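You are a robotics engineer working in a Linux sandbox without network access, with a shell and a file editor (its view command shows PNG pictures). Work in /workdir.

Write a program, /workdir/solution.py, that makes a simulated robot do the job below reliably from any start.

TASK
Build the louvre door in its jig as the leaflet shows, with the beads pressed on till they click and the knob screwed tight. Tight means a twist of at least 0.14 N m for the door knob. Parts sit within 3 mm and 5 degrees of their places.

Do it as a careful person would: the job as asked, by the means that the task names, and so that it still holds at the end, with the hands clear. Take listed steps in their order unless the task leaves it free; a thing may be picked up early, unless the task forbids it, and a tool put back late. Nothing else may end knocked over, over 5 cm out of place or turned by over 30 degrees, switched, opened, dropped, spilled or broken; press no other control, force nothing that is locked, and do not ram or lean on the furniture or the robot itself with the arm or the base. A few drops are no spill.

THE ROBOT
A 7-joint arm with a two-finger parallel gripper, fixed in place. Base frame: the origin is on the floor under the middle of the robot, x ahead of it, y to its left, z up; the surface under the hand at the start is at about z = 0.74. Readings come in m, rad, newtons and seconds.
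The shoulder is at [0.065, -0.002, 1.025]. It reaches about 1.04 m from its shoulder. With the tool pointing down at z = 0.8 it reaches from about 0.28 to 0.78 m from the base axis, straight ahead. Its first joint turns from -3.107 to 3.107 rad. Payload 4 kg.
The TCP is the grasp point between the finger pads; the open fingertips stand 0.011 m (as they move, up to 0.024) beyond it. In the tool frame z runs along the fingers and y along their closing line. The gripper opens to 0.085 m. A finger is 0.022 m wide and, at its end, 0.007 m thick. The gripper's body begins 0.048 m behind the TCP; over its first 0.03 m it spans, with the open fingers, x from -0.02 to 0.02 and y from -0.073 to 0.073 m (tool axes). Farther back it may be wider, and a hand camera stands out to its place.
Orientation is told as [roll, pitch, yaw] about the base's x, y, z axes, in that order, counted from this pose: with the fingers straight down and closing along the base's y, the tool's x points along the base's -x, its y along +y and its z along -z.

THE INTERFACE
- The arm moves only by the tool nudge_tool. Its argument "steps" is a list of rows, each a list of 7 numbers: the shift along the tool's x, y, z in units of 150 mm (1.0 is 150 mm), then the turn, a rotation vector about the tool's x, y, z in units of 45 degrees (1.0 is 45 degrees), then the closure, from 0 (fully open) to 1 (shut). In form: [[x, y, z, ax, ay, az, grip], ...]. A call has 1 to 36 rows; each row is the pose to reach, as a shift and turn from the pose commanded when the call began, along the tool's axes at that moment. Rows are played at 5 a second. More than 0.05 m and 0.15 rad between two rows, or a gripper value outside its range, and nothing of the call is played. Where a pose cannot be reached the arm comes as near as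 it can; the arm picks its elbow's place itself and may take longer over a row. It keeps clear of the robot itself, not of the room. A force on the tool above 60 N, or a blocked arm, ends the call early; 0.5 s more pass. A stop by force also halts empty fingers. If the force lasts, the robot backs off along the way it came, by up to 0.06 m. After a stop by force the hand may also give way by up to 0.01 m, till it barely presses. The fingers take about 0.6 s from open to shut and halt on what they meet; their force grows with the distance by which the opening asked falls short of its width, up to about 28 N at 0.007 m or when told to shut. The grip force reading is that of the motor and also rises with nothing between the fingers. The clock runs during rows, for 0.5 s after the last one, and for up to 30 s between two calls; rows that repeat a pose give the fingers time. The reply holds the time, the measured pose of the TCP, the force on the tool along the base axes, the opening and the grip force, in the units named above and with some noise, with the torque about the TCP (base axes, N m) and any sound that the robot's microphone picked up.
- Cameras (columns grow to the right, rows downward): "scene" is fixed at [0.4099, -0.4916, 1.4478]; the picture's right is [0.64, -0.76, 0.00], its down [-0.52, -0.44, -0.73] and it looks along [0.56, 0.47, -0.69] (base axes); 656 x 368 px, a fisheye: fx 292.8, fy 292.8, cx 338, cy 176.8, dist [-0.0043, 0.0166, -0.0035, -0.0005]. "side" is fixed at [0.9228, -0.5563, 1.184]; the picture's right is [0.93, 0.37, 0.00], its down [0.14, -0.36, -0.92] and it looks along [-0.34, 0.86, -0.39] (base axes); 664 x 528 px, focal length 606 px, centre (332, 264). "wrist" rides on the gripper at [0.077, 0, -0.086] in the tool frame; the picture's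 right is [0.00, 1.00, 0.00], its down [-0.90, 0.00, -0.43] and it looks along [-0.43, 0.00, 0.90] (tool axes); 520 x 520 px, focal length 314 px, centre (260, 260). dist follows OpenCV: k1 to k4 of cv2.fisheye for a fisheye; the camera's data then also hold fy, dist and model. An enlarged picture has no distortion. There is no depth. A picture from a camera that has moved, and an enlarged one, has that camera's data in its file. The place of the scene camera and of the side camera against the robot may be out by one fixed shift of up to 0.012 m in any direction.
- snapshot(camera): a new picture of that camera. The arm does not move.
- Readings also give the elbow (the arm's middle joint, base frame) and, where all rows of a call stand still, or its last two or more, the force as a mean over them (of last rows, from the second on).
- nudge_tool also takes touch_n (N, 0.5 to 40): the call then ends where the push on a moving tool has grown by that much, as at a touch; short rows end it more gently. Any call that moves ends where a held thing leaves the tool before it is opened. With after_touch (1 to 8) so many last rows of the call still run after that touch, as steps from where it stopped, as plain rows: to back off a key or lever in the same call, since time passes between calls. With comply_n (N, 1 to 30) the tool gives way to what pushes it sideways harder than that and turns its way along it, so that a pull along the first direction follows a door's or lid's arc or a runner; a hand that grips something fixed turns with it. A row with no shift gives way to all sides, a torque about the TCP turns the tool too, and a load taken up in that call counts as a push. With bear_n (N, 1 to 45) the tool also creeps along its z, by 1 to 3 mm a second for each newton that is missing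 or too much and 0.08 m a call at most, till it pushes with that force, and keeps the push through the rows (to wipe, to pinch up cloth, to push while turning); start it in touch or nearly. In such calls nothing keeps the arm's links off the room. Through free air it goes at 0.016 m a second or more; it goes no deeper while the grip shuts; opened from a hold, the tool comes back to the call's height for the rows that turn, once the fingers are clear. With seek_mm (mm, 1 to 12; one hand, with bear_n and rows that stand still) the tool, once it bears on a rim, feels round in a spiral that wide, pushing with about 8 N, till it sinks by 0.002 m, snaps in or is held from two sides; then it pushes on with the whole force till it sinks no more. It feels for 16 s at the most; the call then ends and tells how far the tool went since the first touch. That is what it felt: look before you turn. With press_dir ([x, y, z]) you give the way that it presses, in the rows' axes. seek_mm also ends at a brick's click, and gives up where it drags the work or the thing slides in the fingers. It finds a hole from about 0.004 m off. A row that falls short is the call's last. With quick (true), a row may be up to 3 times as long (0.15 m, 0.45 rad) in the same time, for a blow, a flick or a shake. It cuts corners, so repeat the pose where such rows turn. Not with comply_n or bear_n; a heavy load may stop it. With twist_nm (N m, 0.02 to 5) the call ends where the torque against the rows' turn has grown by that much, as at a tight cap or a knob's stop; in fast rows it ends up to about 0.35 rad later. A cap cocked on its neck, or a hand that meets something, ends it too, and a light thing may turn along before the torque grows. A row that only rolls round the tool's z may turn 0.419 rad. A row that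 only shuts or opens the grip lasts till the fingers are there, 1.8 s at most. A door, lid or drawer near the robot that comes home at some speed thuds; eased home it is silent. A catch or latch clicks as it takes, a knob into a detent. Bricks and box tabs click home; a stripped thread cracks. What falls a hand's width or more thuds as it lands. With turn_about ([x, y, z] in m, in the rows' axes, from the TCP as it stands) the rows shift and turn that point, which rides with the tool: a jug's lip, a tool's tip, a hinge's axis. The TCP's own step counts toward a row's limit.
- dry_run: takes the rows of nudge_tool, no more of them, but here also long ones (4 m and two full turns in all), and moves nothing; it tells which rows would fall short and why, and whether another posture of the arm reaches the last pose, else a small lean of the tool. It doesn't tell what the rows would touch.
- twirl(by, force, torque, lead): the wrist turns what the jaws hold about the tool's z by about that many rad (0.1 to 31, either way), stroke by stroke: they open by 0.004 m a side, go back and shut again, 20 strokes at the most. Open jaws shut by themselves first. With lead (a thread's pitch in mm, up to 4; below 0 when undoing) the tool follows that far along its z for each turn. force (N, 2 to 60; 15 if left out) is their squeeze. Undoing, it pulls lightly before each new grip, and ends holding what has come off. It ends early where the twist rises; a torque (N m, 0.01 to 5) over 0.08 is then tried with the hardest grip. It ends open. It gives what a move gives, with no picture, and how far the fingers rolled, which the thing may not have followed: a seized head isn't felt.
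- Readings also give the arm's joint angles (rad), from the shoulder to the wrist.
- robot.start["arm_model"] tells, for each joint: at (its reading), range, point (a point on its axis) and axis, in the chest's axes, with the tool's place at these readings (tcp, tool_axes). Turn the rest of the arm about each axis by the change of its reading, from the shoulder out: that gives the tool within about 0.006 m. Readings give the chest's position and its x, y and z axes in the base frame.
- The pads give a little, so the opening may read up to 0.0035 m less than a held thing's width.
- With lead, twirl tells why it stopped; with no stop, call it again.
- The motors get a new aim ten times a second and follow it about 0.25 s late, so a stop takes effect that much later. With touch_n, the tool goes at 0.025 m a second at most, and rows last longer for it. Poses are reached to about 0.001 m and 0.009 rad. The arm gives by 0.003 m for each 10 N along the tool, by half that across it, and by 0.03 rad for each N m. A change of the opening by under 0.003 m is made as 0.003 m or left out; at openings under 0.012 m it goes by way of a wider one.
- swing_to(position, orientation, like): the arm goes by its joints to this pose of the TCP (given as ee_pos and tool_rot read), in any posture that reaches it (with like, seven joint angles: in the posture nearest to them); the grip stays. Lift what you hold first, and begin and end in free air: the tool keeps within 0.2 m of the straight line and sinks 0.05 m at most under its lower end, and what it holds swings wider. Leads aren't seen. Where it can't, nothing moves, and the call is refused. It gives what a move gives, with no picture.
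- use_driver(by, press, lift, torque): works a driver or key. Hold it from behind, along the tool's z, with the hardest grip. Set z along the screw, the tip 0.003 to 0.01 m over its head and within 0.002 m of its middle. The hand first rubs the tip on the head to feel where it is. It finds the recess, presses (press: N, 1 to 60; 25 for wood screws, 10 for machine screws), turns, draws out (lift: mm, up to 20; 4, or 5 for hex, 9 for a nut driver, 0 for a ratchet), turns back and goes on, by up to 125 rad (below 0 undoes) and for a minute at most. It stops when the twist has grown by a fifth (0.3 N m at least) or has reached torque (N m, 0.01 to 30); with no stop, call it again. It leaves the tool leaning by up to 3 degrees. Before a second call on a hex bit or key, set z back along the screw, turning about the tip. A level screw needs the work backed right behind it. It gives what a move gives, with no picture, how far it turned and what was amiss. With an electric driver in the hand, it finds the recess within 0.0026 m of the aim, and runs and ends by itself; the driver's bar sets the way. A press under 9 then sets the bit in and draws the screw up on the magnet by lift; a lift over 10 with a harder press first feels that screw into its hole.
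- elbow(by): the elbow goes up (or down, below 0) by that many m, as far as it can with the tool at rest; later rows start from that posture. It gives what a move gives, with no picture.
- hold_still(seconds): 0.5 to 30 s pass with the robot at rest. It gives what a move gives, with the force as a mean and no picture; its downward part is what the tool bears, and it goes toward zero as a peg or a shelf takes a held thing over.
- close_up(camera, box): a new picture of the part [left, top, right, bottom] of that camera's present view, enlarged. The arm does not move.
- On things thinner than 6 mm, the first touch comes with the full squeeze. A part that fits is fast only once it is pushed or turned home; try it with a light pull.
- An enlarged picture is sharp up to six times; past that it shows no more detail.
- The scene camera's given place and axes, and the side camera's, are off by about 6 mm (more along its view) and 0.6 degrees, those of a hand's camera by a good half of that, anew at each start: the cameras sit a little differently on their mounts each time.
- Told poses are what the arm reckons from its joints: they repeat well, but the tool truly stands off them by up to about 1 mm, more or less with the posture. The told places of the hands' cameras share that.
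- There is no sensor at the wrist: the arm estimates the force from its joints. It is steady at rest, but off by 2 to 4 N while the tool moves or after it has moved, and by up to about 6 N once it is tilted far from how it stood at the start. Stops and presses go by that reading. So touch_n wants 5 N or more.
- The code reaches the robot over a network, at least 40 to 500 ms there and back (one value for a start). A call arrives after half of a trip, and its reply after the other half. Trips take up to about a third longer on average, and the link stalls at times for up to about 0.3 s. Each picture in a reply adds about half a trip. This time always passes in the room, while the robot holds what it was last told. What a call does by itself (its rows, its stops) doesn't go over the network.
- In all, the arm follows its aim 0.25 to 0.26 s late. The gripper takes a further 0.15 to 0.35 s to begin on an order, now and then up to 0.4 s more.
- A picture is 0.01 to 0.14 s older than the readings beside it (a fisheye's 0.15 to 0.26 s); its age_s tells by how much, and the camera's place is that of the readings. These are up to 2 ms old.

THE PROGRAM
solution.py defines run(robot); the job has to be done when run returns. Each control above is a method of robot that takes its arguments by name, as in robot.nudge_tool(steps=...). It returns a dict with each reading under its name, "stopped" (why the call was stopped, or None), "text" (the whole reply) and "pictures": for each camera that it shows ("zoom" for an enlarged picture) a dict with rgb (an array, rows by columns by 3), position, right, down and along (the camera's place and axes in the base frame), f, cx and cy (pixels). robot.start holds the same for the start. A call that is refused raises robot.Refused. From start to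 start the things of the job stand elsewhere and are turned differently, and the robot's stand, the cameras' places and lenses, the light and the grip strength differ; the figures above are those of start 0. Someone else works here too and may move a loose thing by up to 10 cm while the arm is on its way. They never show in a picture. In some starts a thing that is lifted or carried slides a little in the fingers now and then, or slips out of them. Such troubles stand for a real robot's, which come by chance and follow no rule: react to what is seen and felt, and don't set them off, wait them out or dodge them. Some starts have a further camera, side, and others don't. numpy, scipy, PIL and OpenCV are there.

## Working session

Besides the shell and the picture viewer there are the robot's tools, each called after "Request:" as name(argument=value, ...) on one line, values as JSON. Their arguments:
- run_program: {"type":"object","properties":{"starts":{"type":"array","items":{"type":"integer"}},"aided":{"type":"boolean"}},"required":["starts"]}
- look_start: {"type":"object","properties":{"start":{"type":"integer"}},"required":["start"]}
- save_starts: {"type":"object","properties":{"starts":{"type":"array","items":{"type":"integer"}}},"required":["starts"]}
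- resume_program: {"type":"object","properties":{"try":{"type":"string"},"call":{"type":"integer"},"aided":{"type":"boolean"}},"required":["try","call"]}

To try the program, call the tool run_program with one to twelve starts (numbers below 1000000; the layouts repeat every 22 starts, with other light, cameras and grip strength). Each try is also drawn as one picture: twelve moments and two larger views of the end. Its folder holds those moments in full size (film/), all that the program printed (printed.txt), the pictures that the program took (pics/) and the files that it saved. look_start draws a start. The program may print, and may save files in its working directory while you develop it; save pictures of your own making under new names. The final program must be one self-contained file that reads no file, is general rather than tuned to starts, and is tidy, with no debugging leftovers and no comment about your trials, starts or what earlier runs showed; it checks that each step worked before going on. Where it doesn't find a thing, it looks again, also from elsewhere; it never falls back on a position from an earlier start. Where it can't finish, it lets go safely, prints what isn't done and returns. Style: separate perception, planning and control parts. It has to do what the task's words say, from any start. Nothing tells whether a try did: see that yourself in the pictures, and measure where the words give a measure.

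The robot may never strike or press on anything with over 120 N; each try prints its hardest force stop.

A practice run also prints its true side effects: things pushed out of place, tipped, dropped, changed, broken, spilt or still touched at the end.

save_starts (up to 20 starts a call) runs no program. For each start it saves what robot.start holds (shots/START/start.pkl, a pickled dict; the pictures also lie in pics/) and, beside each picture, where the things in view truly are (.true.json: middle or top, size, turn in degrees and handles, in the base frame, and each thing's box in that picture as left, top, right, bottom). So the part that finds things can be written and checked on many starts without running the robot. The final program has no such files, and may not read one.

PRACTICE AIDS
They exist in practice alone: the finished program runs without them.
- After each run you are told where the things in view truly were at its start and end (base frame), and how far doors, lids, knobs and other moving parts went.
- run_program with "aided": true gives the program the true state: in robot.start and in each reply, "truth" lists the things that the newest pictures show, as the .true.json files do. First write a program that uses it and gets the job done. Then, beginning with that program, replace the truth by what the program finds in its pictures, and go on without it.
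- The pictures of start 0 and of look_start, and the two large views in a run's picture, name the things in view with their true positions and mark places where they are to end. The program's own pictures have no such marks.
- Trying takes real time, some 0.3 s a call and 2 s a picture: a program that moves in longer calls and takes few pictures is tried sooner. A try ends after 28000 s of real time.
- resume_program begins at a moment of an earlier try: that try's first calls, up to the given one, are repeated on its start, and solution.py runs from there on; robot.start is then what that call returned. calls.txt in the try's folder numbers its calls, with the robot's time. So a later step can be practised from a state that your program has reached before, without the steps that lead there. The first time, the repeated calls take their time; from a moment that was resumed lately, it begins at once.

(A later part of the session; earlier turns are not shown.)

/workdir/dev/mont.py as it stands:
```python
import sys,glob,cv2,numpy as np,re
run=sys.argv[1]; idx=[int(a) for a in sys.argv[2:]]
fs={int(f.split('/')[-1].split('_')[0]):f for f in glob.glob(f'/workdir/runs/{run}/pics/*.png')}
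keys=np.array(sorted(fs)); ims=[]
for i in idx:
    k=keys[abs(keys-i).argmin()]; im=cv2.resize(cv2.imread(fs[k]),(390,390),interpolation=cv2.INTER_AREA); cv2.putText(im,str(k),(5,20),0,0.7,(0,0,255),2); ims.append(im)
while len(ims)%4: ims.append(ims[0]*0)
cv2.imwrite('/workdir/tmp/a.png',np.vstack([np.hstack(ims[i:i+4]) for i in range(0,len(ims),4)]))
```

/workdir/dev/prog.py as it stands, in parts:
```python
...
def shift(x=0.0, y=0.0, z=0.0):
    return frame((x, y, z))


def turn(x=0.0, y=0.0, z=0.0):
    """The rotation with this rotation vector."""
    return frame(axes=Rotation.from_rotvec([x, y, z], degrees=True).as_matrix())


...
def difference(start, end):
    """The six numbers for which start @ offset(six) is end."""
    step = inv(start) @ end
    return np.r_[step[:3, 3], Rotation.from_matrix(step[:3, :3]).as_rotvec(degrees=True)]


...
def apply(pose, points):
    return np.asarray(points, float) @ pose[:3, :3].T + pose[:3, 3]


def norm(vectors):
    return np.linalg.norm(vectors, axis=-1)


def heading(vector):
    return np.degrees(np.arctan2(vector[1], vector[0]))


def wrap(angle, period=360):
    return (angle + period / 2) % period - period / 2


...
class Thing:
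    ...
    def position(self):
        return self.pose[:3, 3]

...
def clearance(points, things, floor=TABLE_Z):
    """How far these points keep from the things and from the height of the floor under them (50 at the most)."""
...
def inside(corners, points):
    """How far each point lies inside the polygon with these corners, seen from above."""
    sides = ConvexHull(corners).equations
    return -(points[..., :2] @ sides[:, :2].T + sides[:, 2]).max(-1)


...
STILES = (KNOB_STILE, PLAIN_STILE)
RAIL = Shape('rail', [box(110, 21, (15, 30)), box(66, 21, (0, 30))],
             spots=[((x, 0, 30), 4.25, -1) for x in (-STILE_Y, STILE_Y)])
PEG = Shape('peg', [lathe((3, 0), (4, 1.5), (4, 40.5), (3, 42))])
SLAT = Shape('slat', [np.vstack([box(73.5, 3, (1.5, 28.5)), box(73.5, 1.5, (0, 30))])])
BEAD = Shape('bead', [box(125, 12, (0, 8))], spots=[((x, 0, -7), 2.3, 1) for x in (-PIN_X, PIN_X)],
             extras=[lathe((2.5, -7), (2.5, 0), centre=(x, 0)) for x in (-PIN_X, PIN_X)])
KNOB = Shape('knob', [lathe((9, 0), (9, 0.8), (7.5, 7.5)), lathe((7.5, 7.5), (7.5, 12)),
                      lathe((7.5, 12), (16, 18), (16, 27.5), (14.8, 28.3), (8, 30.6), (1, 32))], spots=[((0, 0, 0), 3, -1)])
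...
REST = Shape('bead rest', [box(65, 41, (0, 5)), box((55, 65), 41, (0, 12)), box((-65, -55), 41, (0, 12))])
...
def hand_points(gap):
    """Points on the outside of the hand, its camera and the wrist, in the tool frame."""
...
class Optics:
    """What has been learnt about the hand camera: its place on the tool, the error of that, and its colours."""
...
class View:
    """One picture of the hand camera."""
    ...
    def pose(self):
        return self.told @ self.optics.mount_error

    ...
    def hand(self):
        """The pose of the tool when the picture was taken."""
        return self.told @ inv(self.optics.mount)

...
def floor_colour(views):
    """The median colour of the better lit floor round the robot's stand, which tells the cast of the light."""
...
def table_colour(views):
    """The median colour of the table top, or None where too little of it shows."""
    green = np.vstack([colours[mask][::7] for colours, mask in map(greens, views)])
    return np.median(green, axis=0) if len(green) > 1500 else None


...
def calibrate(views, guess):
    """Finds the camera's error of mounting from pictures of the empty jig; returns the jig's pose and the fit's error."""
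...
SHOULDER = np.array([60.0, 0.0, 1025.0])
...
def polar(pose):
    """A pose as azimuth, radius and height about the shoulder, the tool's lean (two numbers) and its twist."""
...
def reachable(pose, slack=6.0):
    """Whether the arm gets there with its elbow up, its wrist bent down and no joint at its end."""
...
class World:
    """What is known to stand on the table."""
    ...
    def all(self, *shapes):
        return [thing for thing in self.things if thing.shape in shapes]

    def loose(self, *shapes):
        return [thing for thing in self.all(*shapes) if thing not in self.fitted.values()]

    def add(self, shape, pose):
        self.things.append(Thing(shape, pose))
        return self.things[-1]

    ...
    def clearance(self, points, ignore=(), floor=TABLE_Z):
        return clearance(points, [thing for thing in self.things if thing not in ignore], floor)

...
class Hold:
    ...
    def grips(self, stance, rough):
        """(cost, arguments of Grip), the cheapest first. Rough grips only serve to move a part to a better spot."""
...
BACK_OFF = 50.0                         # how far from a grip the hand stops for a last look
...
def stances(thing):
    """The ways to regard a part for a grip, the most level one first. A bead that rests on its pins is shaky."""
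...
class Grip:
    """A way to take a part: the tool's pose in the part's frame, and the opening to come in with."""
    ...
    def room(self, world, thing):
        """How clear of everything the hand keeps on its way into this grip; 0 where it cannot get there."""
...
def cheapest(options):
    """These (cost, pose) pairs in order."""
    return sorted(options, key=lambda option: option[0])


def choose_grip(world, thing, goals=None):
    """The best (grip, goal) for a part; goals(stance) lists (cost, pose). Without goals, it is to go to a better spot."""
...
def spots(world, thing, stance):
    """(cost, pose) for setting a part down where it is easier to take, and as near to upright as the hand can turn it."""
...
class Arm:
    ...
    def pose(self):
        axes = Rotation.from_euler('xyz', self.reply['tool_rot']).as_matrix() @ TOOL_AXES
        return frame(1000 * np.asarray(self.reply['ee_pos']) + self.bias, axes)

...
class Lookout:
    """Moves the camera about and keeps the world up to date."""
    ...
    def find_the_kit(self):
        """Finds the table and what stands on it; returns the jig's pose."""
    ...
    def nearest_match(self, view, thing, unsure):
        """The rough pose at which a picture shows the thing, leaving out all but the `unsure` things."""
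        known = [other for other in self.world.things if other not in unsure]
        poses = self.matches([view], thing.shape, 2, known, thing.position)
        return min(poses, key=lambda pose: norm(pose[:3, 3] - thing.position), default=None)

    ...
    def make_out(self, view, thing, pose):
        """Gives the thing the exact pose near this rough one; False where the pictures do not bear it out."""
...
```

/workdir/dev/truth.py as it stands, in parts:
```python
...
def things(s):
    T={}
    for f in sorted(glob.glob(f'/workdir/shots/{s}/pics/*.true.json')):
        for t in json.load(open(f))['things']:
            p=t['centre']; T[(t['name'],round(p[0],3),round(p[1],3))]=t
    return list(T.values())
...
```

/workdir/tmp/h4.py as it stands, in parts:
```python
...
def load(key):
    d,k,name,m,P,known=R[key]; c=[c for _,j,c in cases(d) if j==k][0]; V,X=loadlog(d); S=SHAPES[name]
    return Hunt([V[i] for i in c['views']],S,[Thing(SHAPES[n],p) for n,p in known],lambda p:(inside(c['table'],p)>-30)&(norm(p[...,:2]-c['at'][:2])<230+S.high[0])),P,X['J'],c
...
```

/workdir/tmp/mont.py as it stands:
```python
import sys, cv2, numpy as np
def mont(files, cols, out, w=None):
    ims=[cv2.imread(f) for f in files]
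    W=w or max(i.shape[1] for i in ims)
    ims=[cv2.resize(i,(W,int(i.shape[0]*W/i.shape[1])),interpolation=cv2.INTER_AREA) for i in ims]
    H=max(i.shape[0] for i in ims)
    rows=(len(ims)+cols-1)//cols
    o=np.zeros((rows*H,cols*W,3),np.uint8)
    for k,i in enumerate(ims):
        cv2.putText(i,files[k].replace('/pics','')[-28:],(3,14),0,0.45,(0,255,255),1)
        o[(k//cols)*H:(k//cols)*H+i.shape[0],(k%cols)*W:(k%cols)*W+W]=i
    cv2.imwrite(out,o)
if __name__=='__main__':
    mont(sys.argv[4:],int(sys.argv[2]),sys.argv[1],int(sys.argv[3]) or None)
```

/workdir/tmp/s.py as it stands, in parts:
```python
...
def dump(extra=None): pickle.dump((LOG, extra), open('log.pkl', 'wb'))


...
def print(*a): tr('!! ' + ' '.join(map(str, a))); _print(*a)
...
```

View /workdir/tmp/a.png

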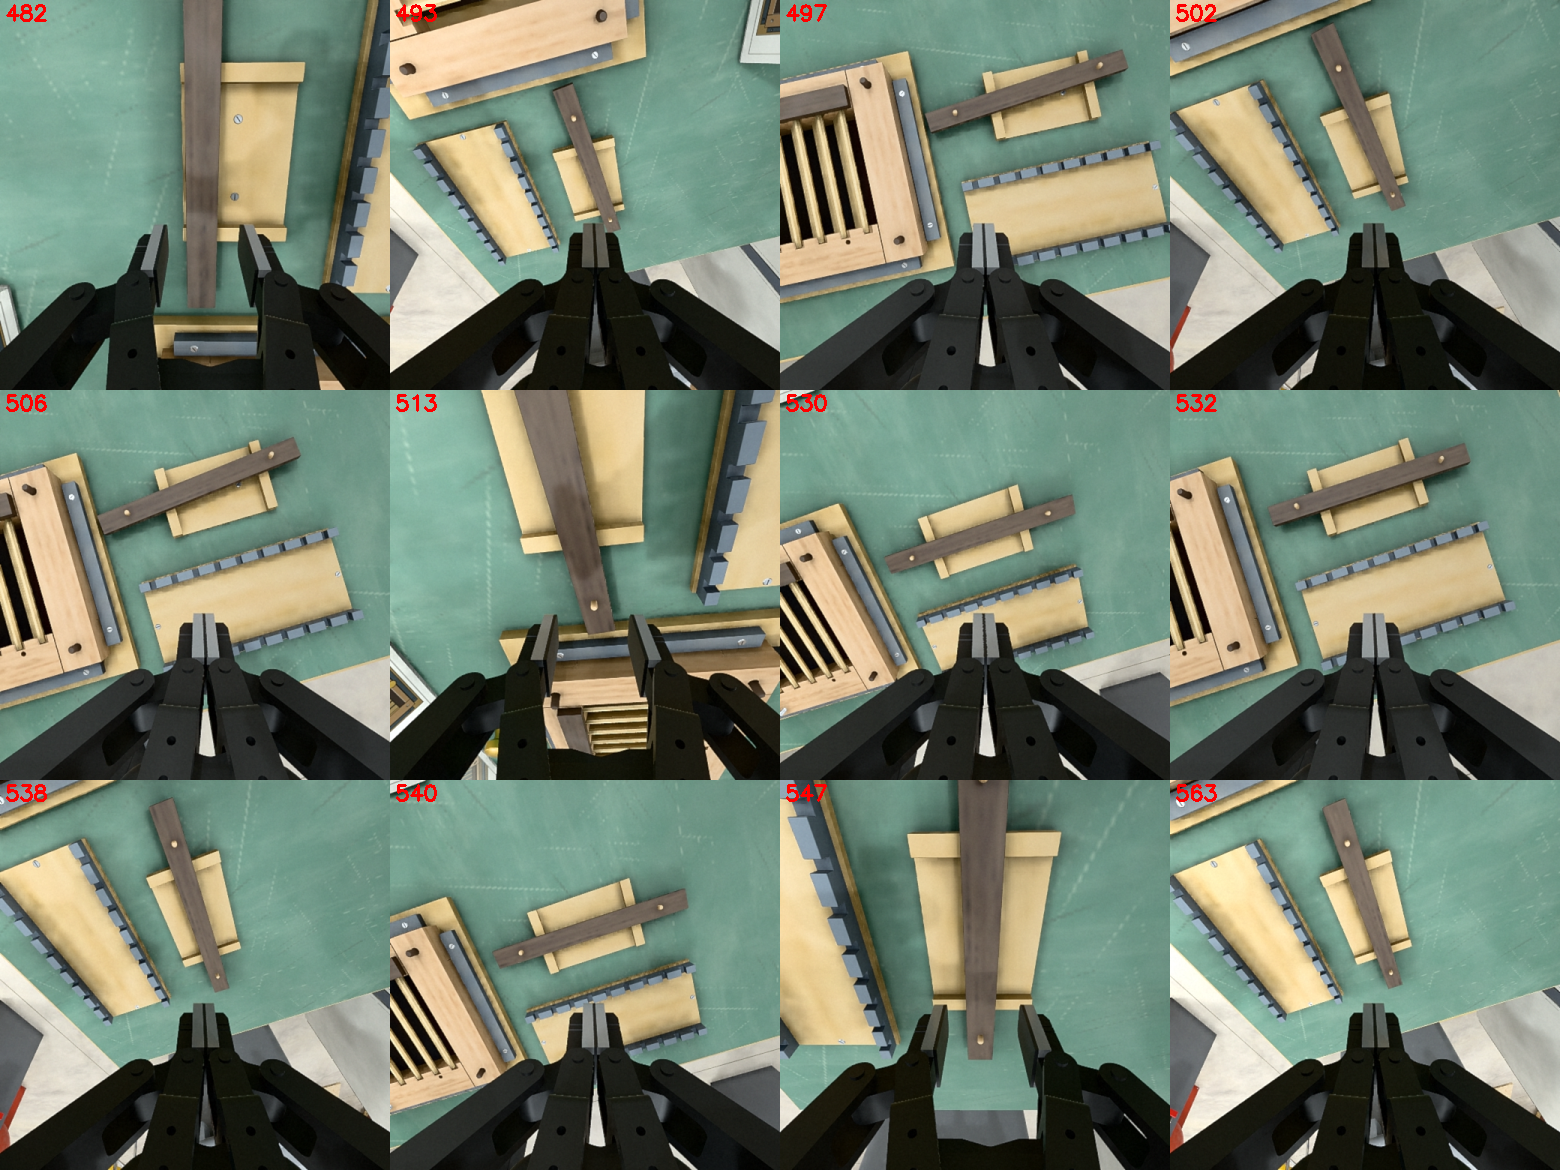

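```bash
cd /workdir; python3 dev/mont.py 047_start220 582 600 614 633 648 668 684 702 716 732 751 766 799 835 900 986
```

```text
(no output)
```

View /workdir/tmp/a.png

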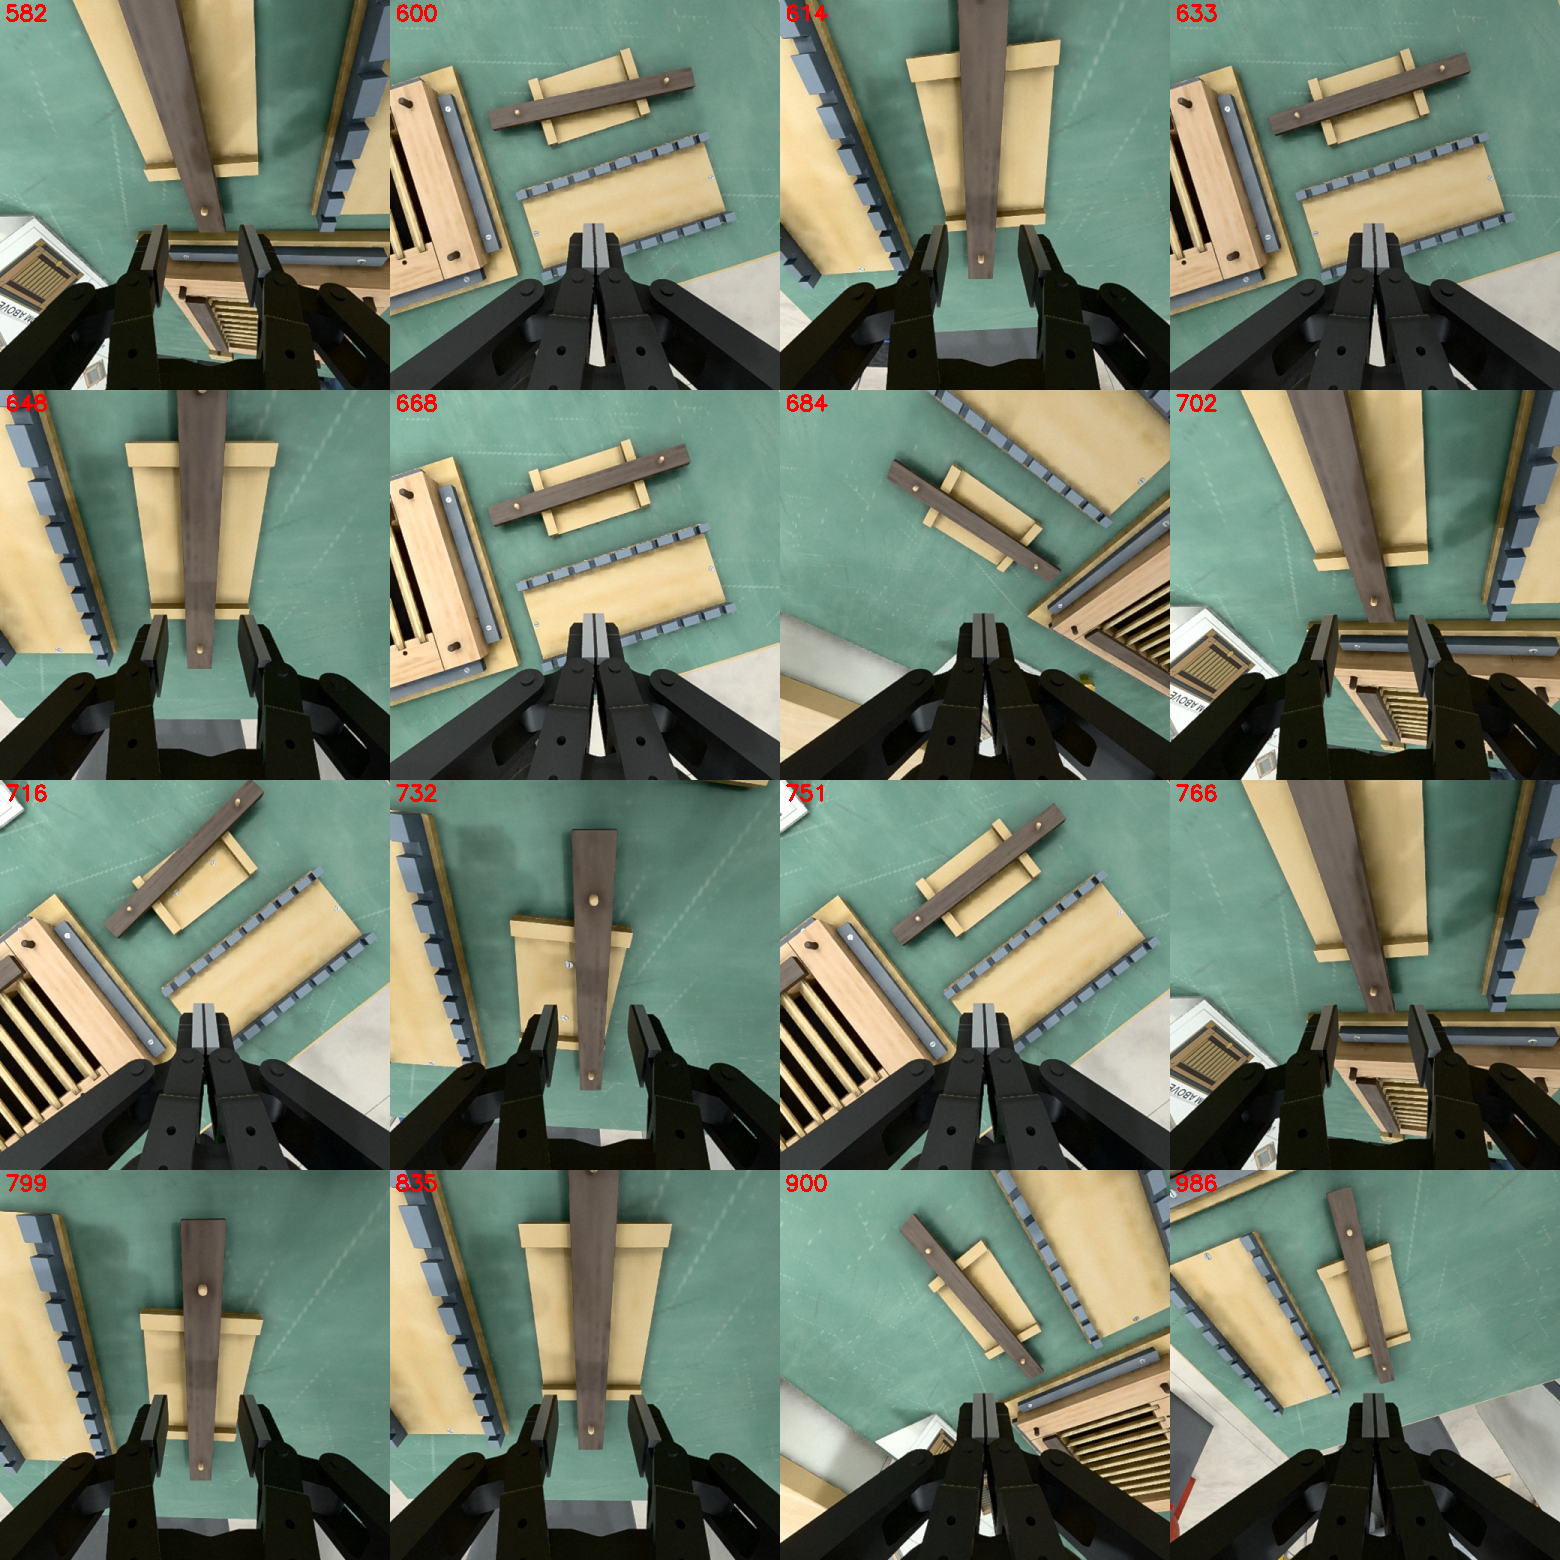

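```bash
cd /workdir; cat dev/src/26_stray.py; sed -n 60,181p dev/src/00_head.py
```

```text
# ---- finding a part that may lie anyhow ----------------------------------------------

DIRECTIONS = 12                         # into how many classes the directions of edges are sorted


def render(view, things):
    """For each pixel: how deep the table or these things lie along the view, and a colour for the face seen there."""
    rays = view.rays(np.dstack(np.indices(view.hidden.shape)[::-1]))
    depth = (view.pose[2, 3] - TABLE_Z) / np.maximum(-rays @ view.pose[2, :3], 0.1)
    faces, palette = np.zeros(rays.shape, np.float32), np.random.default_rng(0)
    for thing in things:
        camera = inv(thing.pose) @ view.pose
        for piece, planes in zip(thing.shape.pieces, thing.shape.planes):
            where = np.nonzero(view.silhouette(apply(thing.pose, piece)))
            slopes = rays[where] @ (planes[:, :3] @ camera[:3, :3]).T
            entries = np.where(slopes < 0, (planes @ camera[:, 3]) / np.maximum(-slopes, 1e-9), 0)
            nearer = entries.max(1) < depth[where] - 0.2
            where = where[0][nearer], where[1][nearer]
            depth[where] = entries.max(1)[nearer]
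            faces[where] = (palette.uniform(0, 255, 3) + 90 * planes[:, :3])[entries.argmax(1)[nearer]]
    return np.float32(depth * (view.hidden == 0)), faces


def direction_class(vectors):
    return np.round(np.arctan2(vectors[..., 1], vectors[..., 0]) / np.pi * DIRECTIONS).astype(int) % DIRECTIONS


def thin_edges(image):
    """For each pixel: the strength of the edge through it, or 0, and that edge's direction."""
    smooth = cv2.GaussianBlur(image, (0, 0), 1)
    slopes = np.stack([cv2.Sobel(smooth, -1, 1, 0), cv2.Sobel(smooth, -1, 0, 1)], axis=-1)
    slope = np.take_along_axis(slopes, norm(slopes).argmax(2)[..., None, None], 2)[:, :, 0]
    ridges = cv2.Canny(*(np.int16(16 * slope[..., k]) for k in range(2)), 50, 50, L2gradient=True) > 0
    return ridges * norm(norm(slopes)) / (80 + abs(smooth).mean(2) / 2), slope[..., ::-1] * np.float32((1, -1))


def edge_distances(edges, classes):
    """For each class of direction and each pixel, the distance (quarter pixels) to such an edge."""
    alike = [edges & ((classes - k + 1) % DIRECTIONS < 3) for k in range(DIRECTIONS)]
    return np.array([4 * np.minimum(cv2.distanceTransform(np.uint8(~mask), cv2.DIST_L2, 3), 63) for mask in alike], np.uint8)


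def attitudes(angles):
    return Rotation.from_euler('ZYX', angles, degrees=True)


class Sketch:
    """A part taken as a plain bar along x with an oblong or round section; the knob as a ball.

    A placing of it is six numbers: its middle's position, its yaw, its pitch and its roll.
    """

    def __init__(self, shape):
        corners = np.vstack(shape.solids)
        self.round, self.ball = shape in (PEG, KNOB), shape is KNOB
        self.frame = shift(z=20 if self.ball else corners[:, 2].max() / 2) @ turn(y=-90 * self.round)
        self.size = np.full(3, 15.0) if self.ball else apply(inv(self.frame), corners).max(0)
        # Rows of the outline: how far a point lies along the axis, over the end and aside; then the same for its tangent.
        half = [(0, x, y, 0, -y, x) for x, y in ring(1, 20)[:10]] if self.ball else (
            [(x, 0, 1, 1, 0, 0) for x in np.linspace(-0.95, 0.95, 8)] + [(1, 0.7, y, 0, 0, 1) for y in (-0.5, 0, 0.5)])
        self.rim = np.vstack([half, np.negative(half)])
        self.inside = self.rim[::2, :3] * (0.9, 0.6, 0.6)

    def spans(self, centres, axes, eye):
        """For each placing, how its outline reaches along the axis, over an end and aside when seen from the eye."""
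        def farthest(directions):
            local = np.einsum('nij,ni->nj', axes, directions) * (self.ball, 1, 1)
            local = local / (norm(local)[:, None] + 1e-9) if self.round else np.sign(local)
            return np.einsum('nij,nj->ni', axes, local * self.size)

        across = np.cross(axes[..., 0], centres - eye)
        return np.stack([self.size[0] * axes[..., 0], farthest(np.cross(centres - eye, across)), farthest(across)], axis=1)


class Clues:
    """The edges within some area that the known things do not account for in a picture, and where it has a part's colour."""

    def __init__(self, view, shape, known, within):
        self.view = view
        view.depth, faces = render(view, known)
        expected, directions = thin_edges(faces)
        accounted = edge_distances(expected > 0.2, direction_class(directions))
        self.strength, self.directions = thin_edges(view.rgb.astype(np.float32))
        classes = direction_class(self.directions)
        spots = apply(view.pose, view.rays(np.dstack(np.indices(classes.shape)[::-1])) * view.depth[..., None])
        in_area = within(spots) & (view.covered([thing for thing in known if thing.shape is LEAFLET]) == 0)
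        self.strength *= in_area & (np.take_along_axis(accounted, classes[None], 0)[0] > 8)
        self.distances = [edge_distances(self.strength > least, classes) for least in (0.3, 0.8)]
        shares = materials(view)
        self.colour = np.maximum(shares['pine'], 0.6 * shares['dark wood'])
        if shape in (PEG, BEAD, KNOB):
            self.colour = cv2.dilate(shares['brass'], np.ones((9, 9))) if shape is KNOB else shares['dark wood']

    def guesses(self, sketch, count, random):
        """Placings that would each account for a bit of edge."""
        weights = np.minimum(self.strength, 1.5).astype(float) * cv2.dilate(self.colour, np.ones((5, 5))) + 1e-9
        rows, columns = np.unravel_index(random.choice(weights.size, count, p=weights.ravel() / weights.sum()), weights.shape)
        rays = self.view.rays(np.c_[columns, rows])
        points = apply(self.view.pose, rays * (self.view.depth[rows, columns] - random.uniform(0, 45, count))[:, None])
        across = np.cross(rays, np.c_[self.directions[rows, columns], np.zeros(count)]) @ self.view.pose[:3, :3].T
        angles = np.c_[heading(across.T) + 90 + random.normal(0, 2, count),
                       random.normal(0, 1, count) * random.choice((0, 6, 2000 / sketch.size[0]), count, p=(0.4, 0.4, 0.2)),
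                       random.choice((0, 90), count) + random.normal(0, 30, count) * random.integers(2, size=count)]
        sides = np.c_[random.uniform(-1, 1, count), random.choice((-1, 1), (count, 2))] * sketch.size
        return np.c_[points + attitudes(angles).apply(sides), angles]

    def scores(self, sketch, centres, axes, tolerance):
        """For each placing: the share of its outline in view, and the share that is borne out."""
        view, count = self.view, len(sketch.rim)
        spans = sketch.spans(centres, axes, view.pose[:3, 3]) @ view.pose[:3, :3]
        points = apply(inv(view.pose), centres)[:, None] + np.vstack([sketch.rim[:, :3], sketch.inside]) @ spans
        pixels = view.pixels(points)
        columns, rows = np.moveaxis(np.clip(pixels.round(), 0, len(view.depth) - 1).astype(int), 2, 0)
        seen = points[..., 2] < view.depth[rows, columns] + 2 + tolerance
        classes = direction_class(view.pixels(points[:, :count] + 0.1 * sketch.rim[:, 3:] @ spans) - pixels[:, :count])
        spread = 4 + 4 * tolerance * view.scale(centres)[:, None]
        edges = sum(ramp(distances[classes, rows[:, :count], columns[:, :count]], spread, 0) for distances in self.distances) / 2
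        colour = (self.colour[rows, columns] * seen)[:, count:].sum(1) / (seen[:, count:].sum(1) + 0.1)
        return seen[:, :count].mean(1), (edges * seen[:, :count]).mean(1) * (0.2 + 0.8 * colour)


def spread_out(placings, cell, most):
    """The placings without those that come after the first few in their cell of space."""
    counts, kept = collections.Counter(), []
    for key in map(tuple, (placings[:, :3] / cell).round().tolist()):
        counts[key] += 1
        kept.append(counts[key] <= most)
    return placings[kept]


ROLLS = [turn(x=roll) for roll in range(0, 360, 30)]
LOOKALIKES = {**dict.fromkeys(STILES, [roll @ turn(z=yaw) for roll in ROLLS for yaw in (0, 180)]),
              RAIL: ROLLS, BEAD: ROLLS, SLAT: ROLLS[:6], PEG: ROLLS[:1],
              KNOB: [turn(), turn(z=180), *(roll @ turn(z=90) for roll in ROLLS)]}
PROPPED = [roll @ turn(z=tilt) for roll in ROLLS for tilt in (45, 135)]     # a knob that leans on something


class Hunt:
    """The search for a part in some pictures, among the known things.

    `seats` are poses in slots and holes, into which it may have slid; `within` tells which points are worth a look.
    """

    def __init__(self, views, shape, known, seats, within):
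        self.views, self.shape, self.known, self.seats, self.sketch = views, shape, known, seats, Sketch(shape)
        self.clues = [Clues(view, shape, known, within) for view in views]
        self.surface, self.random = shape.surface(), np.random.default_rng(0)

    def scores(self, centres, axes, tolerance):
        batches = [slice(first, first + 2000) for first in range(0, len(centres), 2000)]
        seen, borne_out = np.hstack([np.sum([clue.scores(self.sketch, centres[batch], axes[batch], tolerance)
                                             for clue in self.clues], axis=0) for batch in batches])
        return borne_out / (seen + 1.5) * (centres[:, 2] > TABLE_Z - tolerance)

    def score(self, pose):
        pose = pose @ self.sketch.frame
        return self.scores(pose[None, :3, 3], pose[None, :3, :3], 1)[0]

    def likeliest(self):
        """Rough poses at a few places, the best first, found by varying the better of many guesses again and again."""
        placings = np.vstack([clue.guesses(self.sketch, 5000, self.random) for clue in self.clues])
        for tolerance, each in ((6, 80), (5, 60), (4, 40), (3, 30), (2.5, 20), (2, 12), (1.5, 8), (1.2, 6), (1, 4), (1, 1)):
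            placings = placings[np.argsort(-self.scores(placings[:, :3], attitudes(placings[:, 3:]).as_matrix(), tolerance))]
            best = spread_out(spread_out(placings, 1.5 * tolerance, 1), 50, each)[:5 * each]
            placings = np.vstack([best, self.varied(best[np.arange(8000) % len(best)], tolerance)])
        if self.sketch.ball:
            best[:, 3:] = 0, -90, 0
        poses = [frame(placing[:3], attitudes(placing[3:]).as_matrix()) @ inv(self.sketch.frame) for placing in best]
        return sorted(poses + self.seats, key=self.score, reverse=True)

    def varied(self, placings, tolerance):
        steps = self.random.normal(0, tolerance, placings.shape) * self.random.integers(2, size=placings.shape)
        swing = np.degrees(1 / self.sketch.size[0])
        return placings + np.c_[attitudes(placings[:, 3:] * (1, 1, 0)).apply(steps[:, :3] * (2, 0.5, 1)),
                                steps[:, 3:] * (0.7 * swing, 1.5 * swing, 5)]

    def fits(self, pose):
        """Exact poses near a rough one, for each way of lying that has much the same outline."""
        middle, swing = self.sketch.frame, 3 if self.sketch.ball else np.degrees(2.5 / self.sketch.size[0])
        whole = Shape(self.shape.name, self.shape.pieces, self.shape.spots, self.shape.notches)
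        freedom = (2, 2, 2, 0.01 if self.sketch.round else 6, swing, swing)
        propped = self.sketch.ball and clearance(apply(pose, [middle[:3, 3]]), self.known, floor=0) < 19
        return [Fit(self.views, whole, pose @ middle @ other @ inv(middle), freedom, 5 if self.sketch.ball else 3.5, pivot=middle)
                for other in LOOKALIKES[self.shape] + (PROPPED if propped else [])]

    def find(self):
        """The best (merit, pose)."""
        best = (0, None)
        for pose in self.likeliest()[:4]:
            if self.score(pose) < best[0] - 1.05:
                break
            for fit in self.fits(pose):
                seated = any(Thing(self.shape, fit.pose).aligned_with(seat, 20, 20) for seat in self.seats)
                room = clearance(apply(fit.pose, self.surface), self.known)
                doubt = 0 if seated else ramp(room, -1.5, -12) + ramp(room, 2.5, 25)
                evidence = min(4 * self.score(fit.pose), 0.6) if self.sketch.ball else self.score(fit.pose)
                merit = evidence + fit.support() + 0.3 * fit.support(NOTCH, SPOT) - 0.4 * doubt
                if merit > best[0]:
                    best = merit, self.tidied(fit.pose, room)
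        return best

    def tidied(self, pose, room):
        """A round part is so turned that its y is level; a part that all but rests flat on something is taken to do so."""
        if self.sketch.ball and pose[2, 2] > 0.97 and abs(room) < 5:
            return shift(*apply(pose, self.shape.middle)[:2], pose[2, 3] - room - 9 * norm(pose[2, :2]))
        pose, middle = pose @ turn(z=heading(pose[2]) if self.sketch.round else 0), shift(*self.shape.middle)
        flat = pose @ middle @ turn(*np.degrees(np.cross(pose[2, :3].round(), pose[2, :3]))) @ inv(middle)
        body = apply(flat, self.surface)
        lifts = [lift for lift in np.arange(-2, 2.1, 0.25) if 0 <= clearance(body + (0, 0, lift), self.known) < 0.3]
        return shift(z=lifts[0]) @ flat if lifts and norm(body - apply(pose, self.surface)).max() < 1.6 else pose
    """The six numbers for which start @ offset(six) is end."""
    step = inv(start) @ end
    return np.r_[step[:3, 3], Rotation.from_matrix(step[:3, :3]).as_rotvec(degrees=True)]


def inv(pose):
    return frame(-pose[:3, :3].T @ pose[:3, 3], pose[:3, :3].T)


def apply(pose, points):
    return np.asarray(points, float) @ pose[:3, :3].T + pose[:3, 3]


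def norm(vectors):
    return np.linalg.norm(vectors, axis=-1)


def heading(vector):
    return np.degrees(np.arctan2(vector[1], vector[0]))


def wrap(angle, period=360):
    return (angle + period / 2) % period - period / 2


def sin(angle):
    return np.sin(np.radians(angle))


def ramp(values, zero, one):
    return np.clip((values - zero) / (one - zero), 0, 1)


def grid(*axes):
    return np.array(list(itertools.product(*axes)), float)


def span(low, high, step):
    return np.linspace(low, high, int(np.ceil(abs(high - low) / step)) + 1)


def box(x, y, z):
    """Corners of a box; each argument is a (low, high) pair or a half size."""
    return grid(*[(-side, side) if np.isscalar(side) else side for side in (x, y, z)])


def lathe(*profile, centre=(0, 0)):
    """Corners of a round body about z with this profile of (radius, z) pairs."""
    angles = np.radians(np.arange(0, 360, 12))
    return np.array([(centre[0] + r * np.cos(a), centre[1] + r * np.sin(a), z) for r, z in profile for a in angles])


class Shape:
    """A rigid body made of convex solids, with notch edges on its top and round spots on its top or underside."""

    def __init__(self, name, solids, spots=(), notches=(), extras=()):
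        self.name = name
        self.solids = list(solids)      # these give the outline in a picture
        self.spots = list(spots)        # (centre, radius, +1 if bright or -1 if dark)
        self.notches = list(notches)    # (start, end, direction of the darker side)
        self.pieces = (*solids, *extras)
        self.planes = [np.unique(ConvexHull(piece).equations.round(5), axis=0) for piece in self.pieces]
        corners = np.vstack(self.pieces)
        self.low, self.high = corners.min(0), corners.max(0)
        self.middle = (np.vstack(solids).min(0) + np.vstack(solids).max(0)) / 2

    def distance(self, points):
        """A lower bound of each point's distance from the body; negative inside."""
        return np.min([(points @ p[:, :3].T + p[:, 3]).max(1) for p in self.planes], axis=0)

    def skin(self, step=15):
        """Points on the boxes round the body's solids."""
        points = []
        for solid in self.pieces:
            inside = grid(*[span(a, b, step) for a, b in zip(solid.min(0), solid.max(0))])
            points.append(inside[((inside == solid.min(0)) | (inside == solid.max(0))).any(1)])
        return np.vstack(points)

    def surface(self):
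        """Points on the body itself."""
        skin = self.skin(4)
        return np.vstack([skin[self.distance(skin) < 0.5], *self.pieces])


class Thing:
    """A shape at a pose in the base frame."""

    def __init__(self, shape, pose):
        self.shape, self.pose = shape, pose
        self.astray = False             # it may lie anyhow, not as it was laid out
        self.tries = 0                  # how often it has been chosen
        self.failed_grips = []          # poses of the tool at which it could not be taken

    @property
    def position(self):
        return self.pose[:3, 3]

    @property
    def middle(self):
        return apply(self.pose, self.shape.middle)

    def aligned_with(self, pose, distance, angle):
        """Whether it lies near this pose, with its z along that pose's z one way or the other."""
        near = norm(self.middle - apply(pose, self.shape.middle)) < distance
        return near and norm(np.cross(self.pose[:3, 2], pose[:3, 2])) < sin(angle)


def clearance(points, things, floor=TABLE_Z):
    """How far these points keep from the things and from the height of the floor under them (50 at the most)."""
    least = min(50.0, points[:, 2].min() - floor)
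    for thing in things:
        local, reach = apply(inv(thing.pose), points), max(least, 0)
        local = local[((local > thing.shape.low - reach) & (local < thing.shape.high + reach)).all(1)]
        if len(local):
            least = min(least, thing.shape.distance(local).min())
    return least


def inside(corners, points):
    """How far each point lies inside the polygon with these corners, seen from above."""
    sides = ConvexHull(corners).equations
    return -(points[..., :2] @ sides[:, :2].T + sides[:, 2]).max(-1)
```

```bash
cd /workdir; cp -r dev/src tmp/src_047; cat > tmp/w.py <<'EOF'
import sys,glob,pickle,os,time; sys.path.insert(0,'/workdir/dev')
import prog
from prog import *
np.set_printoptions(precision=1,suppress=True,linewidth=160)
S={s.name:s for s in vars(prog).values() if isinstance(s,Shape)}
def ckpts():
    if os.path.exists('/workdir/tmp/w.pkl'): return pickle.load(open('/workdir/tmp/w.pkl','rb'))
    out={}
    for d in sorted(glob.glob('/workdir/runs/0[34]*_start*/ckpt.pkl'))[::-1]:
        n=int(d.split('start')[-1].split('/')[0])
        if n%22 in out: continue
        try: C=pickle.load(open(d,'rb'))
        except Exception: continue
        if {0,17,18,19}<= {c['step'] for c in C}: out[n%22]=(d.split('/')[-2],{c['step']:c for c in C})
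    pickle.dump(out,open('/workdir/tmp/w.pkl','wb')); return out
def world(c):
    w=World()
    for n,p in c['things']: w.add(S[n],p)
    w.fitted={k:w.things[i] for k,i in c['fitted'].items()}; w.table=c['table']; w.clutter=c['clutter']; return w
if __name__=='__main__':
    K=ckpts()
    for k in sorted(K):
        d,C=K[k]; w=world(C[0]); r=w.all(REST)[0]
        print(k,d,'rest',polar(r.pose)[:2].round(),'corner',norm(w.table-SHOULDER[:2]).max().round(),'rails',[int(polar(t.pose)[1]) for t in w.all(RAIL)],'beads',[int(polar(t.pose)[1]) for t in w.all(BEAD)],'knob',[int(polar(t.pose)[1]) for t in w.all(KNOB)],'st',[int(polar(t.pose)[1]) for t in w.all(*STILES)])
EOF
python3 tmp/w.py
cat > tmp/d3.py <<'EOF'
from w import *
K=ckpts(); d,C=K[216%22]; w=world(C[3]); t=w.loose(RAIL)[0]; t.pose=shift(1056,197,740)@turn(z=37)
print(w.table, inside(w.table,t.position))
st=stances(t)[0]; import collections; why=collections.Counter()
for cost,a in st.hold.grips(st,True):
    g=Grip(st,*a); tool=st.pose@g.pose
    r=(reachable(tool),reachable(tool@shift(*g.lift),2),reachable(tool@shift(z=-BACK_OFF)))
    if r[0]: why[(a[0],a[4],r[1],r[2],g.room(w,t)>0.6,w.clearance(apply(tool,hand_points(g.opening)),[t])>0.6)]+=1
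for k in sorted(why): print([int(x) for x in k],why[k])
EOF
cd tmp; python3 d3.py
```

```text
0 046_start3696 rest [  8. 742.] corner 1222.0 rails [935, 707] beads [764, 721] knob [754] st [575, 607]
1 032_start133 rest [-46. 683.] corner 1157.0 rails [795, 580] beads [666, 702] knob [832] st [485, 441]
2 046_start200 rest [  5. 704.] corner 1187.0 rails [604, 908] beads [724, 725] knob [672] st [516, 536]
3 033_start135 rest [-47. 684.] corner 1163.0 rails [831, 498] beads [666, 704] knob [598] st [504, 476]
4 038_start158 rest [-43. 648.] corner 1132.0 rails [777, 493] beads [629, 668] knob [638] st [634, 701]
5 046_start137 rest [-49. 720.] corner 1208.0 rails [426, 844] beads [737, 700] knob [609] st [427, 418]
6 046_start160 rest [  5. 704.] corner 1194.0 rails [870, 543] beads [727, 684] knob [775] st [509, 535]
7 038_start161 rest [  2. 735.] corner 1231.0 rails [890, 576] beads [826, 833] knob [704] st [534, 515]
8 038_start162 rest [  7. 741.] corner 1230.0 rails [917, 724] beads [765, 722] knob [739] st [577, 568]
9 038_start163 rest [  7. 740.] corner 1228.0 rails [819, 638] beads [719, 825] knob [700] st [542, 563]
10 038_start164 rest [ 12. 642.] corner 1129.0 rails [654, 794] beads [621, 666] knob [672] st [531, 582]
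11 033_start143 rest [  2. 738.] corner 1231.0 rails [505, 900] beads [719, 795] knob [583] st [553, 475]
12 046_start210 rest [  7. 743.] corner 1239.0 rails [620, 995] beads [766, 724] knob [717] st [591, 623]
13 038_start167 rest [  5. 703.] corner 1195.0 rails [614, 823] beads [683, 725] knob [912] st [549, 492]
14 038_start168 rest [-40. 614.] corner 1101.0 rails [788, 838] beads [595, 638] knob [686] st [470, 505]
15 038_start169 rest [-46. 680.] corner 1163.0 rails [473, 855] beads [701, 662] knob [605] st [415, 568]
16 034_start148 rest [  2. 735.] corner 1225.0 rails [947, 522] beads [757, 717] knob [677] st [534, 483]
17 046_start127 rest [  7. 743.] corner 1228.0 rails [611, 884] beads [766, 724] knob [721] st [572, 651]
18 034_start150 rest [  7. 738.] corner 1226.0 rails [581, 918] beads [804, 747] knob [743] st [550, 567]
19 034_start151 rest [-46. 681.] corner 1170.0 rails [790, 447] beads [702, 663] knob [640] st [542, 583]
20 034_start152 rest [-49. 719.] corner 1206.0 rails [830, 533] beads [702, 738] knob [644] st [437, 433]
21 046_start131 rest [-46. 682.] corner 1166.0 rails [751, 489] beads [703, 665] knob [853] st [441, 491]
[[ -64.8  591.2]
 [ 802.  -270.6]
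 [1269.4  199.5]
 [ 402.6 1061.3]] 149.54327698751752
[-70, -60, 1, 0, 0, 0] 1
[-70, -60, 1, 0, 0, 1] 23
[-70, -60, 1, 1, 0, 1] 2
[-70, -60, 1, 1, 1, 1] 2
[-70, -50, 1, 0, 0, 1] 12
[-70, -50, 1, 1, 0, 1] 8
[-70, -50, 1, 1, 1, 1] 20
[-70, -40, 1, 1, 0, 1] 4
[-70, -40, 1, 1, 1, 1] 8
[-70, 40, 1, 1, 1, 1] 4
[-70, 50, 1, 0, 0, 0] 4
[-70, 50, 1, 1, 0, 0] 8
[-70, 50, 1, 1, 0, 1] 2
[-70, 50, 1, 1, 1, 1] 6
[-70, 60, 1, 0, 0, 0] 4
[-70, 60, 1, 1, 0, 0] 4
[-50, -60, 1, 0, 0, 1] 16
[-50, -50, 1, 0, 0, 1] 8
[-50, -50, 1, 1, 0, 1] 5
[-50, -50, 1, 1, 1, 1] 7
[-50, -40, 1, 1, 0, 1] 2
[-50, -40, 1, 1, 1, 1] 2
[-50, 50, 1, 0, 0, 0] 4
[-50, 50, 1, 1, 0, 0] 4
[-50, 60, 1, 0, 0, 0] 8
[-25, -60, 1, 0, 0, 1] 16
[-25, -50, 1, 0, 0, 0] 1
[-25, -50, 1, 0, 0, 1] 7
[-25, 60, 1, 0, 0, 0] 4
[0, -60, 1, 0, 0, 0] 4
```

```bash
cd /workdir/tmp; cat >> d3.py <<'EOF'
t0=time.time(); g,spot=choose_grip(w,t); print(g, time.time()-t0)
for c,p in cheapest(spots(w,t,st))[::2]: print(round(c,1), polar(p)[:2].round(), round(wrap(heading(p[:3,0])-polar(p)[0],180)))
EOF
python3 d3.py | tail -21; cd ..; ls runs/047_start216/pics | grep png | sort -n | tail -22 | tr '\n' ' '; python3 dev/mont.py 047_start216 88 92 96 200
```

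```text
<prog.Grip object at 0x7fcd6698aad0> 30.606571674346924
1.3 [ 64. 580.] -30
1.3 [ 76. 580.] 30
1.3 [ 82. 580.] 30
1.4 [ 82. 640.] 0
1.7 [ 64. 640.] -30
1.7 [ 76. 640.] 60
2.0 [ 70. 580.] -60
2.0 [ 70. 580.] 60
2.0 [ 76. 580.] 60
2.0 [ 82. 580.] 60
2.0 [ 82. 700.] -30
2.1 [ 82. 640.] -30
2.2 [ 76. 640.] 30
2.6 [ 76. 520.] 30
2.7 [ 70. 580.] -90
2.7 [ 70. 580.] -90
2.7 [ 76. 580.] -90
2.7 [ 76. 580.] -90
2.7 [ 82. 580.] -90
2.7 [ 82. 580.] -90
058_wrist.png 066_wrist.png 072_wrist.png 075_wrist.png 080_wrist.png 086_wrist.png 092_wrist.png 095_wrist.png 098_wrist.png 104_wrist.png 111_wrist.png 114_wrist.png 118_wrist.png 120_wrist.png 123_wrist.png 126_wrist.png 129_wrist.png 132_wrist.png 135_wrist.png 138_wrist.png 141_wrist.png 146_wrist.png 
```

View /workdir/tmp/a.png

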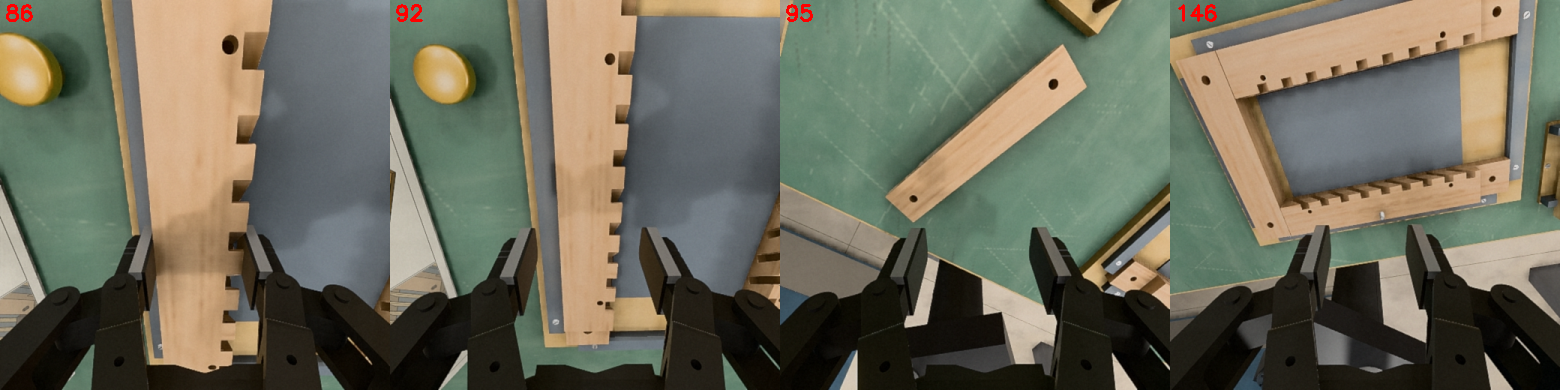

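```bash
cd /workdir; python3 dev/mont.py 047_start216 114 118 120 141; tail -32 runs/047_start216/calls.txt | tr '\n' ';'; ls runs/047_start216/pics | grep png | sort -n | head -24 | tr '\n' ' '
cat > tmp/d4.py <<'EOF'
from w import *
import json
def V(run,i,o,gap=85):
    f=glob.glob(f'/workdir/runs/{run}/pics/{i:03d}_*.png')[0]; j=json.load(open(f[:-4]+'.json')); j['rgb']=cv2.imread(f)[...,::-1]; return View(j,gap,o)
def rebuild(run):
    o=Optics(); ids=sorted(int(f.split('/')[-1][:3]) for f in glob.glob(f'/workdir/runs/{run}/pics/*_wrist.png'))[1:]
    vs=[]
    for i in ids:
        v=V(run,i,o)
        if v.hand[2,3]<1120: break
        vs.append(v)
    o.floor_colour=floor_colour([v for v in vs if polar(v.hand)[1]<420]); o.table_colour=table_colour(vs)
    class A: optics=o
    w=World(); L=Lookout(A,w); L.survey=lambda:vs; L.recognise=lambda t:True
    L.gauge=lambda jig: calibrate([V(run,i,o) for i in ids[len(vs):len(vs)+6]],jig)[0]
    return w,L,L.find_the_kit(),o
if __name__=='__main__':
    w,L,jig,o=rebuild('047_start216')
    pickle.dump(dict(things=[(t.shape.name,t.pose) for t in w.things],fitted={},table=w.table,clutter=w.clutter,jig=jig),open('/workdir/tmp/216.pkl','wb'))
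    print([(t.shape.name,t.position.round()) for t in w.things if t.shape not in (SLAT,PEG)])
    t=max(w.all(RAIL),key=lambda t:t.position[0])
    for i in (120,141):
        v=V('047_start216',i,o,62); p=L.nearest_match(v,t,[t]); print(six:=difference(np.eye(4),p), L.make_out(v,t,p), difference(np.eye(4),t.pose))
EOF
cd tmp; python3 d4.py
```

```text
82 167.2 s snapshot;83 172.3 s nudge_tool;84 175.2 s nudge_tool;85 177.0 s nudge_tool;86 179.0 s nudge_tool;87 180.2 s nudge_tool;88 180.3 s snapshot;89 184.7 s nudge_tool;90 184.8 s snapshot;91 216.5 s nudge_tool;92 219.8 s nudge_tool;93 219.9 s snapshot;94 223.5 s nudge_tool;95 223.6 s snapshot;96 255.7 s nudge_tool;97 255.8 s snapshot;98 287.4 s nudge_tool;99 287.5 s snapshot;100 319.1 s nudge_tool;101 319.3 s snapshot;102 350.9 s nudge_tool;103 351.0 s snapshot;104 382.7 s nudge_tool;105 382.8 s snapshot;106 414.4 s nudge_tool;107 414.5 s snapshot;108 446.2 s nudge_tool;109 446.3 s snapshot;110 478.1 s nudge_tool;111 482.0 s nudge_tool;112 483.2 s nudge_tool;113 483.3 s snapshot;000_scene.png 000_side.png 000_wrist.png 004_wrist.png 007_wrist.png 010_wrist.png 013_wrist.png 016_wrist.png 018_wrist.png 021_wrist.png 024_wrist.png 027_wrist.png 030_wrist.png 032_wrist.png 035_wrist.png 037_wrist.png 040_wrist.png 045_wrist.png 049_wrist.png 052_wrist.png 058_wrist.png 066_wrist.png 072_wrist.png 075_wrist.png [('leaflet', array([675., 466., 740.])), ('jig', array([521., 306., 752.])), ('fences', array([521., 306., 752.])), ('slat rack', array([696.,  -6., 740.])), ('knob stile', array([333., 477., 740.])), ('knob stile', array([280., 522., 740.])), ('rail', array([192., 567., 740.])), ('rail', array([966., 165., 740.])), ('bead', array([862., -96., 752.])), ('bead', array([793., 161., 752.])), ('peg block', array([316.,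 681., 740.])), ('bead rest', array([795.,  94., 740.])), ('knob', array([703., 374., 740.]))]
[1053.   195.   740.     0.     0.   126.4] True [1056.2  195.2  740.     0.    -0.   126.8]
[1054.2  193.2  740.     0.     0.   126.4] True [1056.   195.   740.     0.    -0.   126.8]
```

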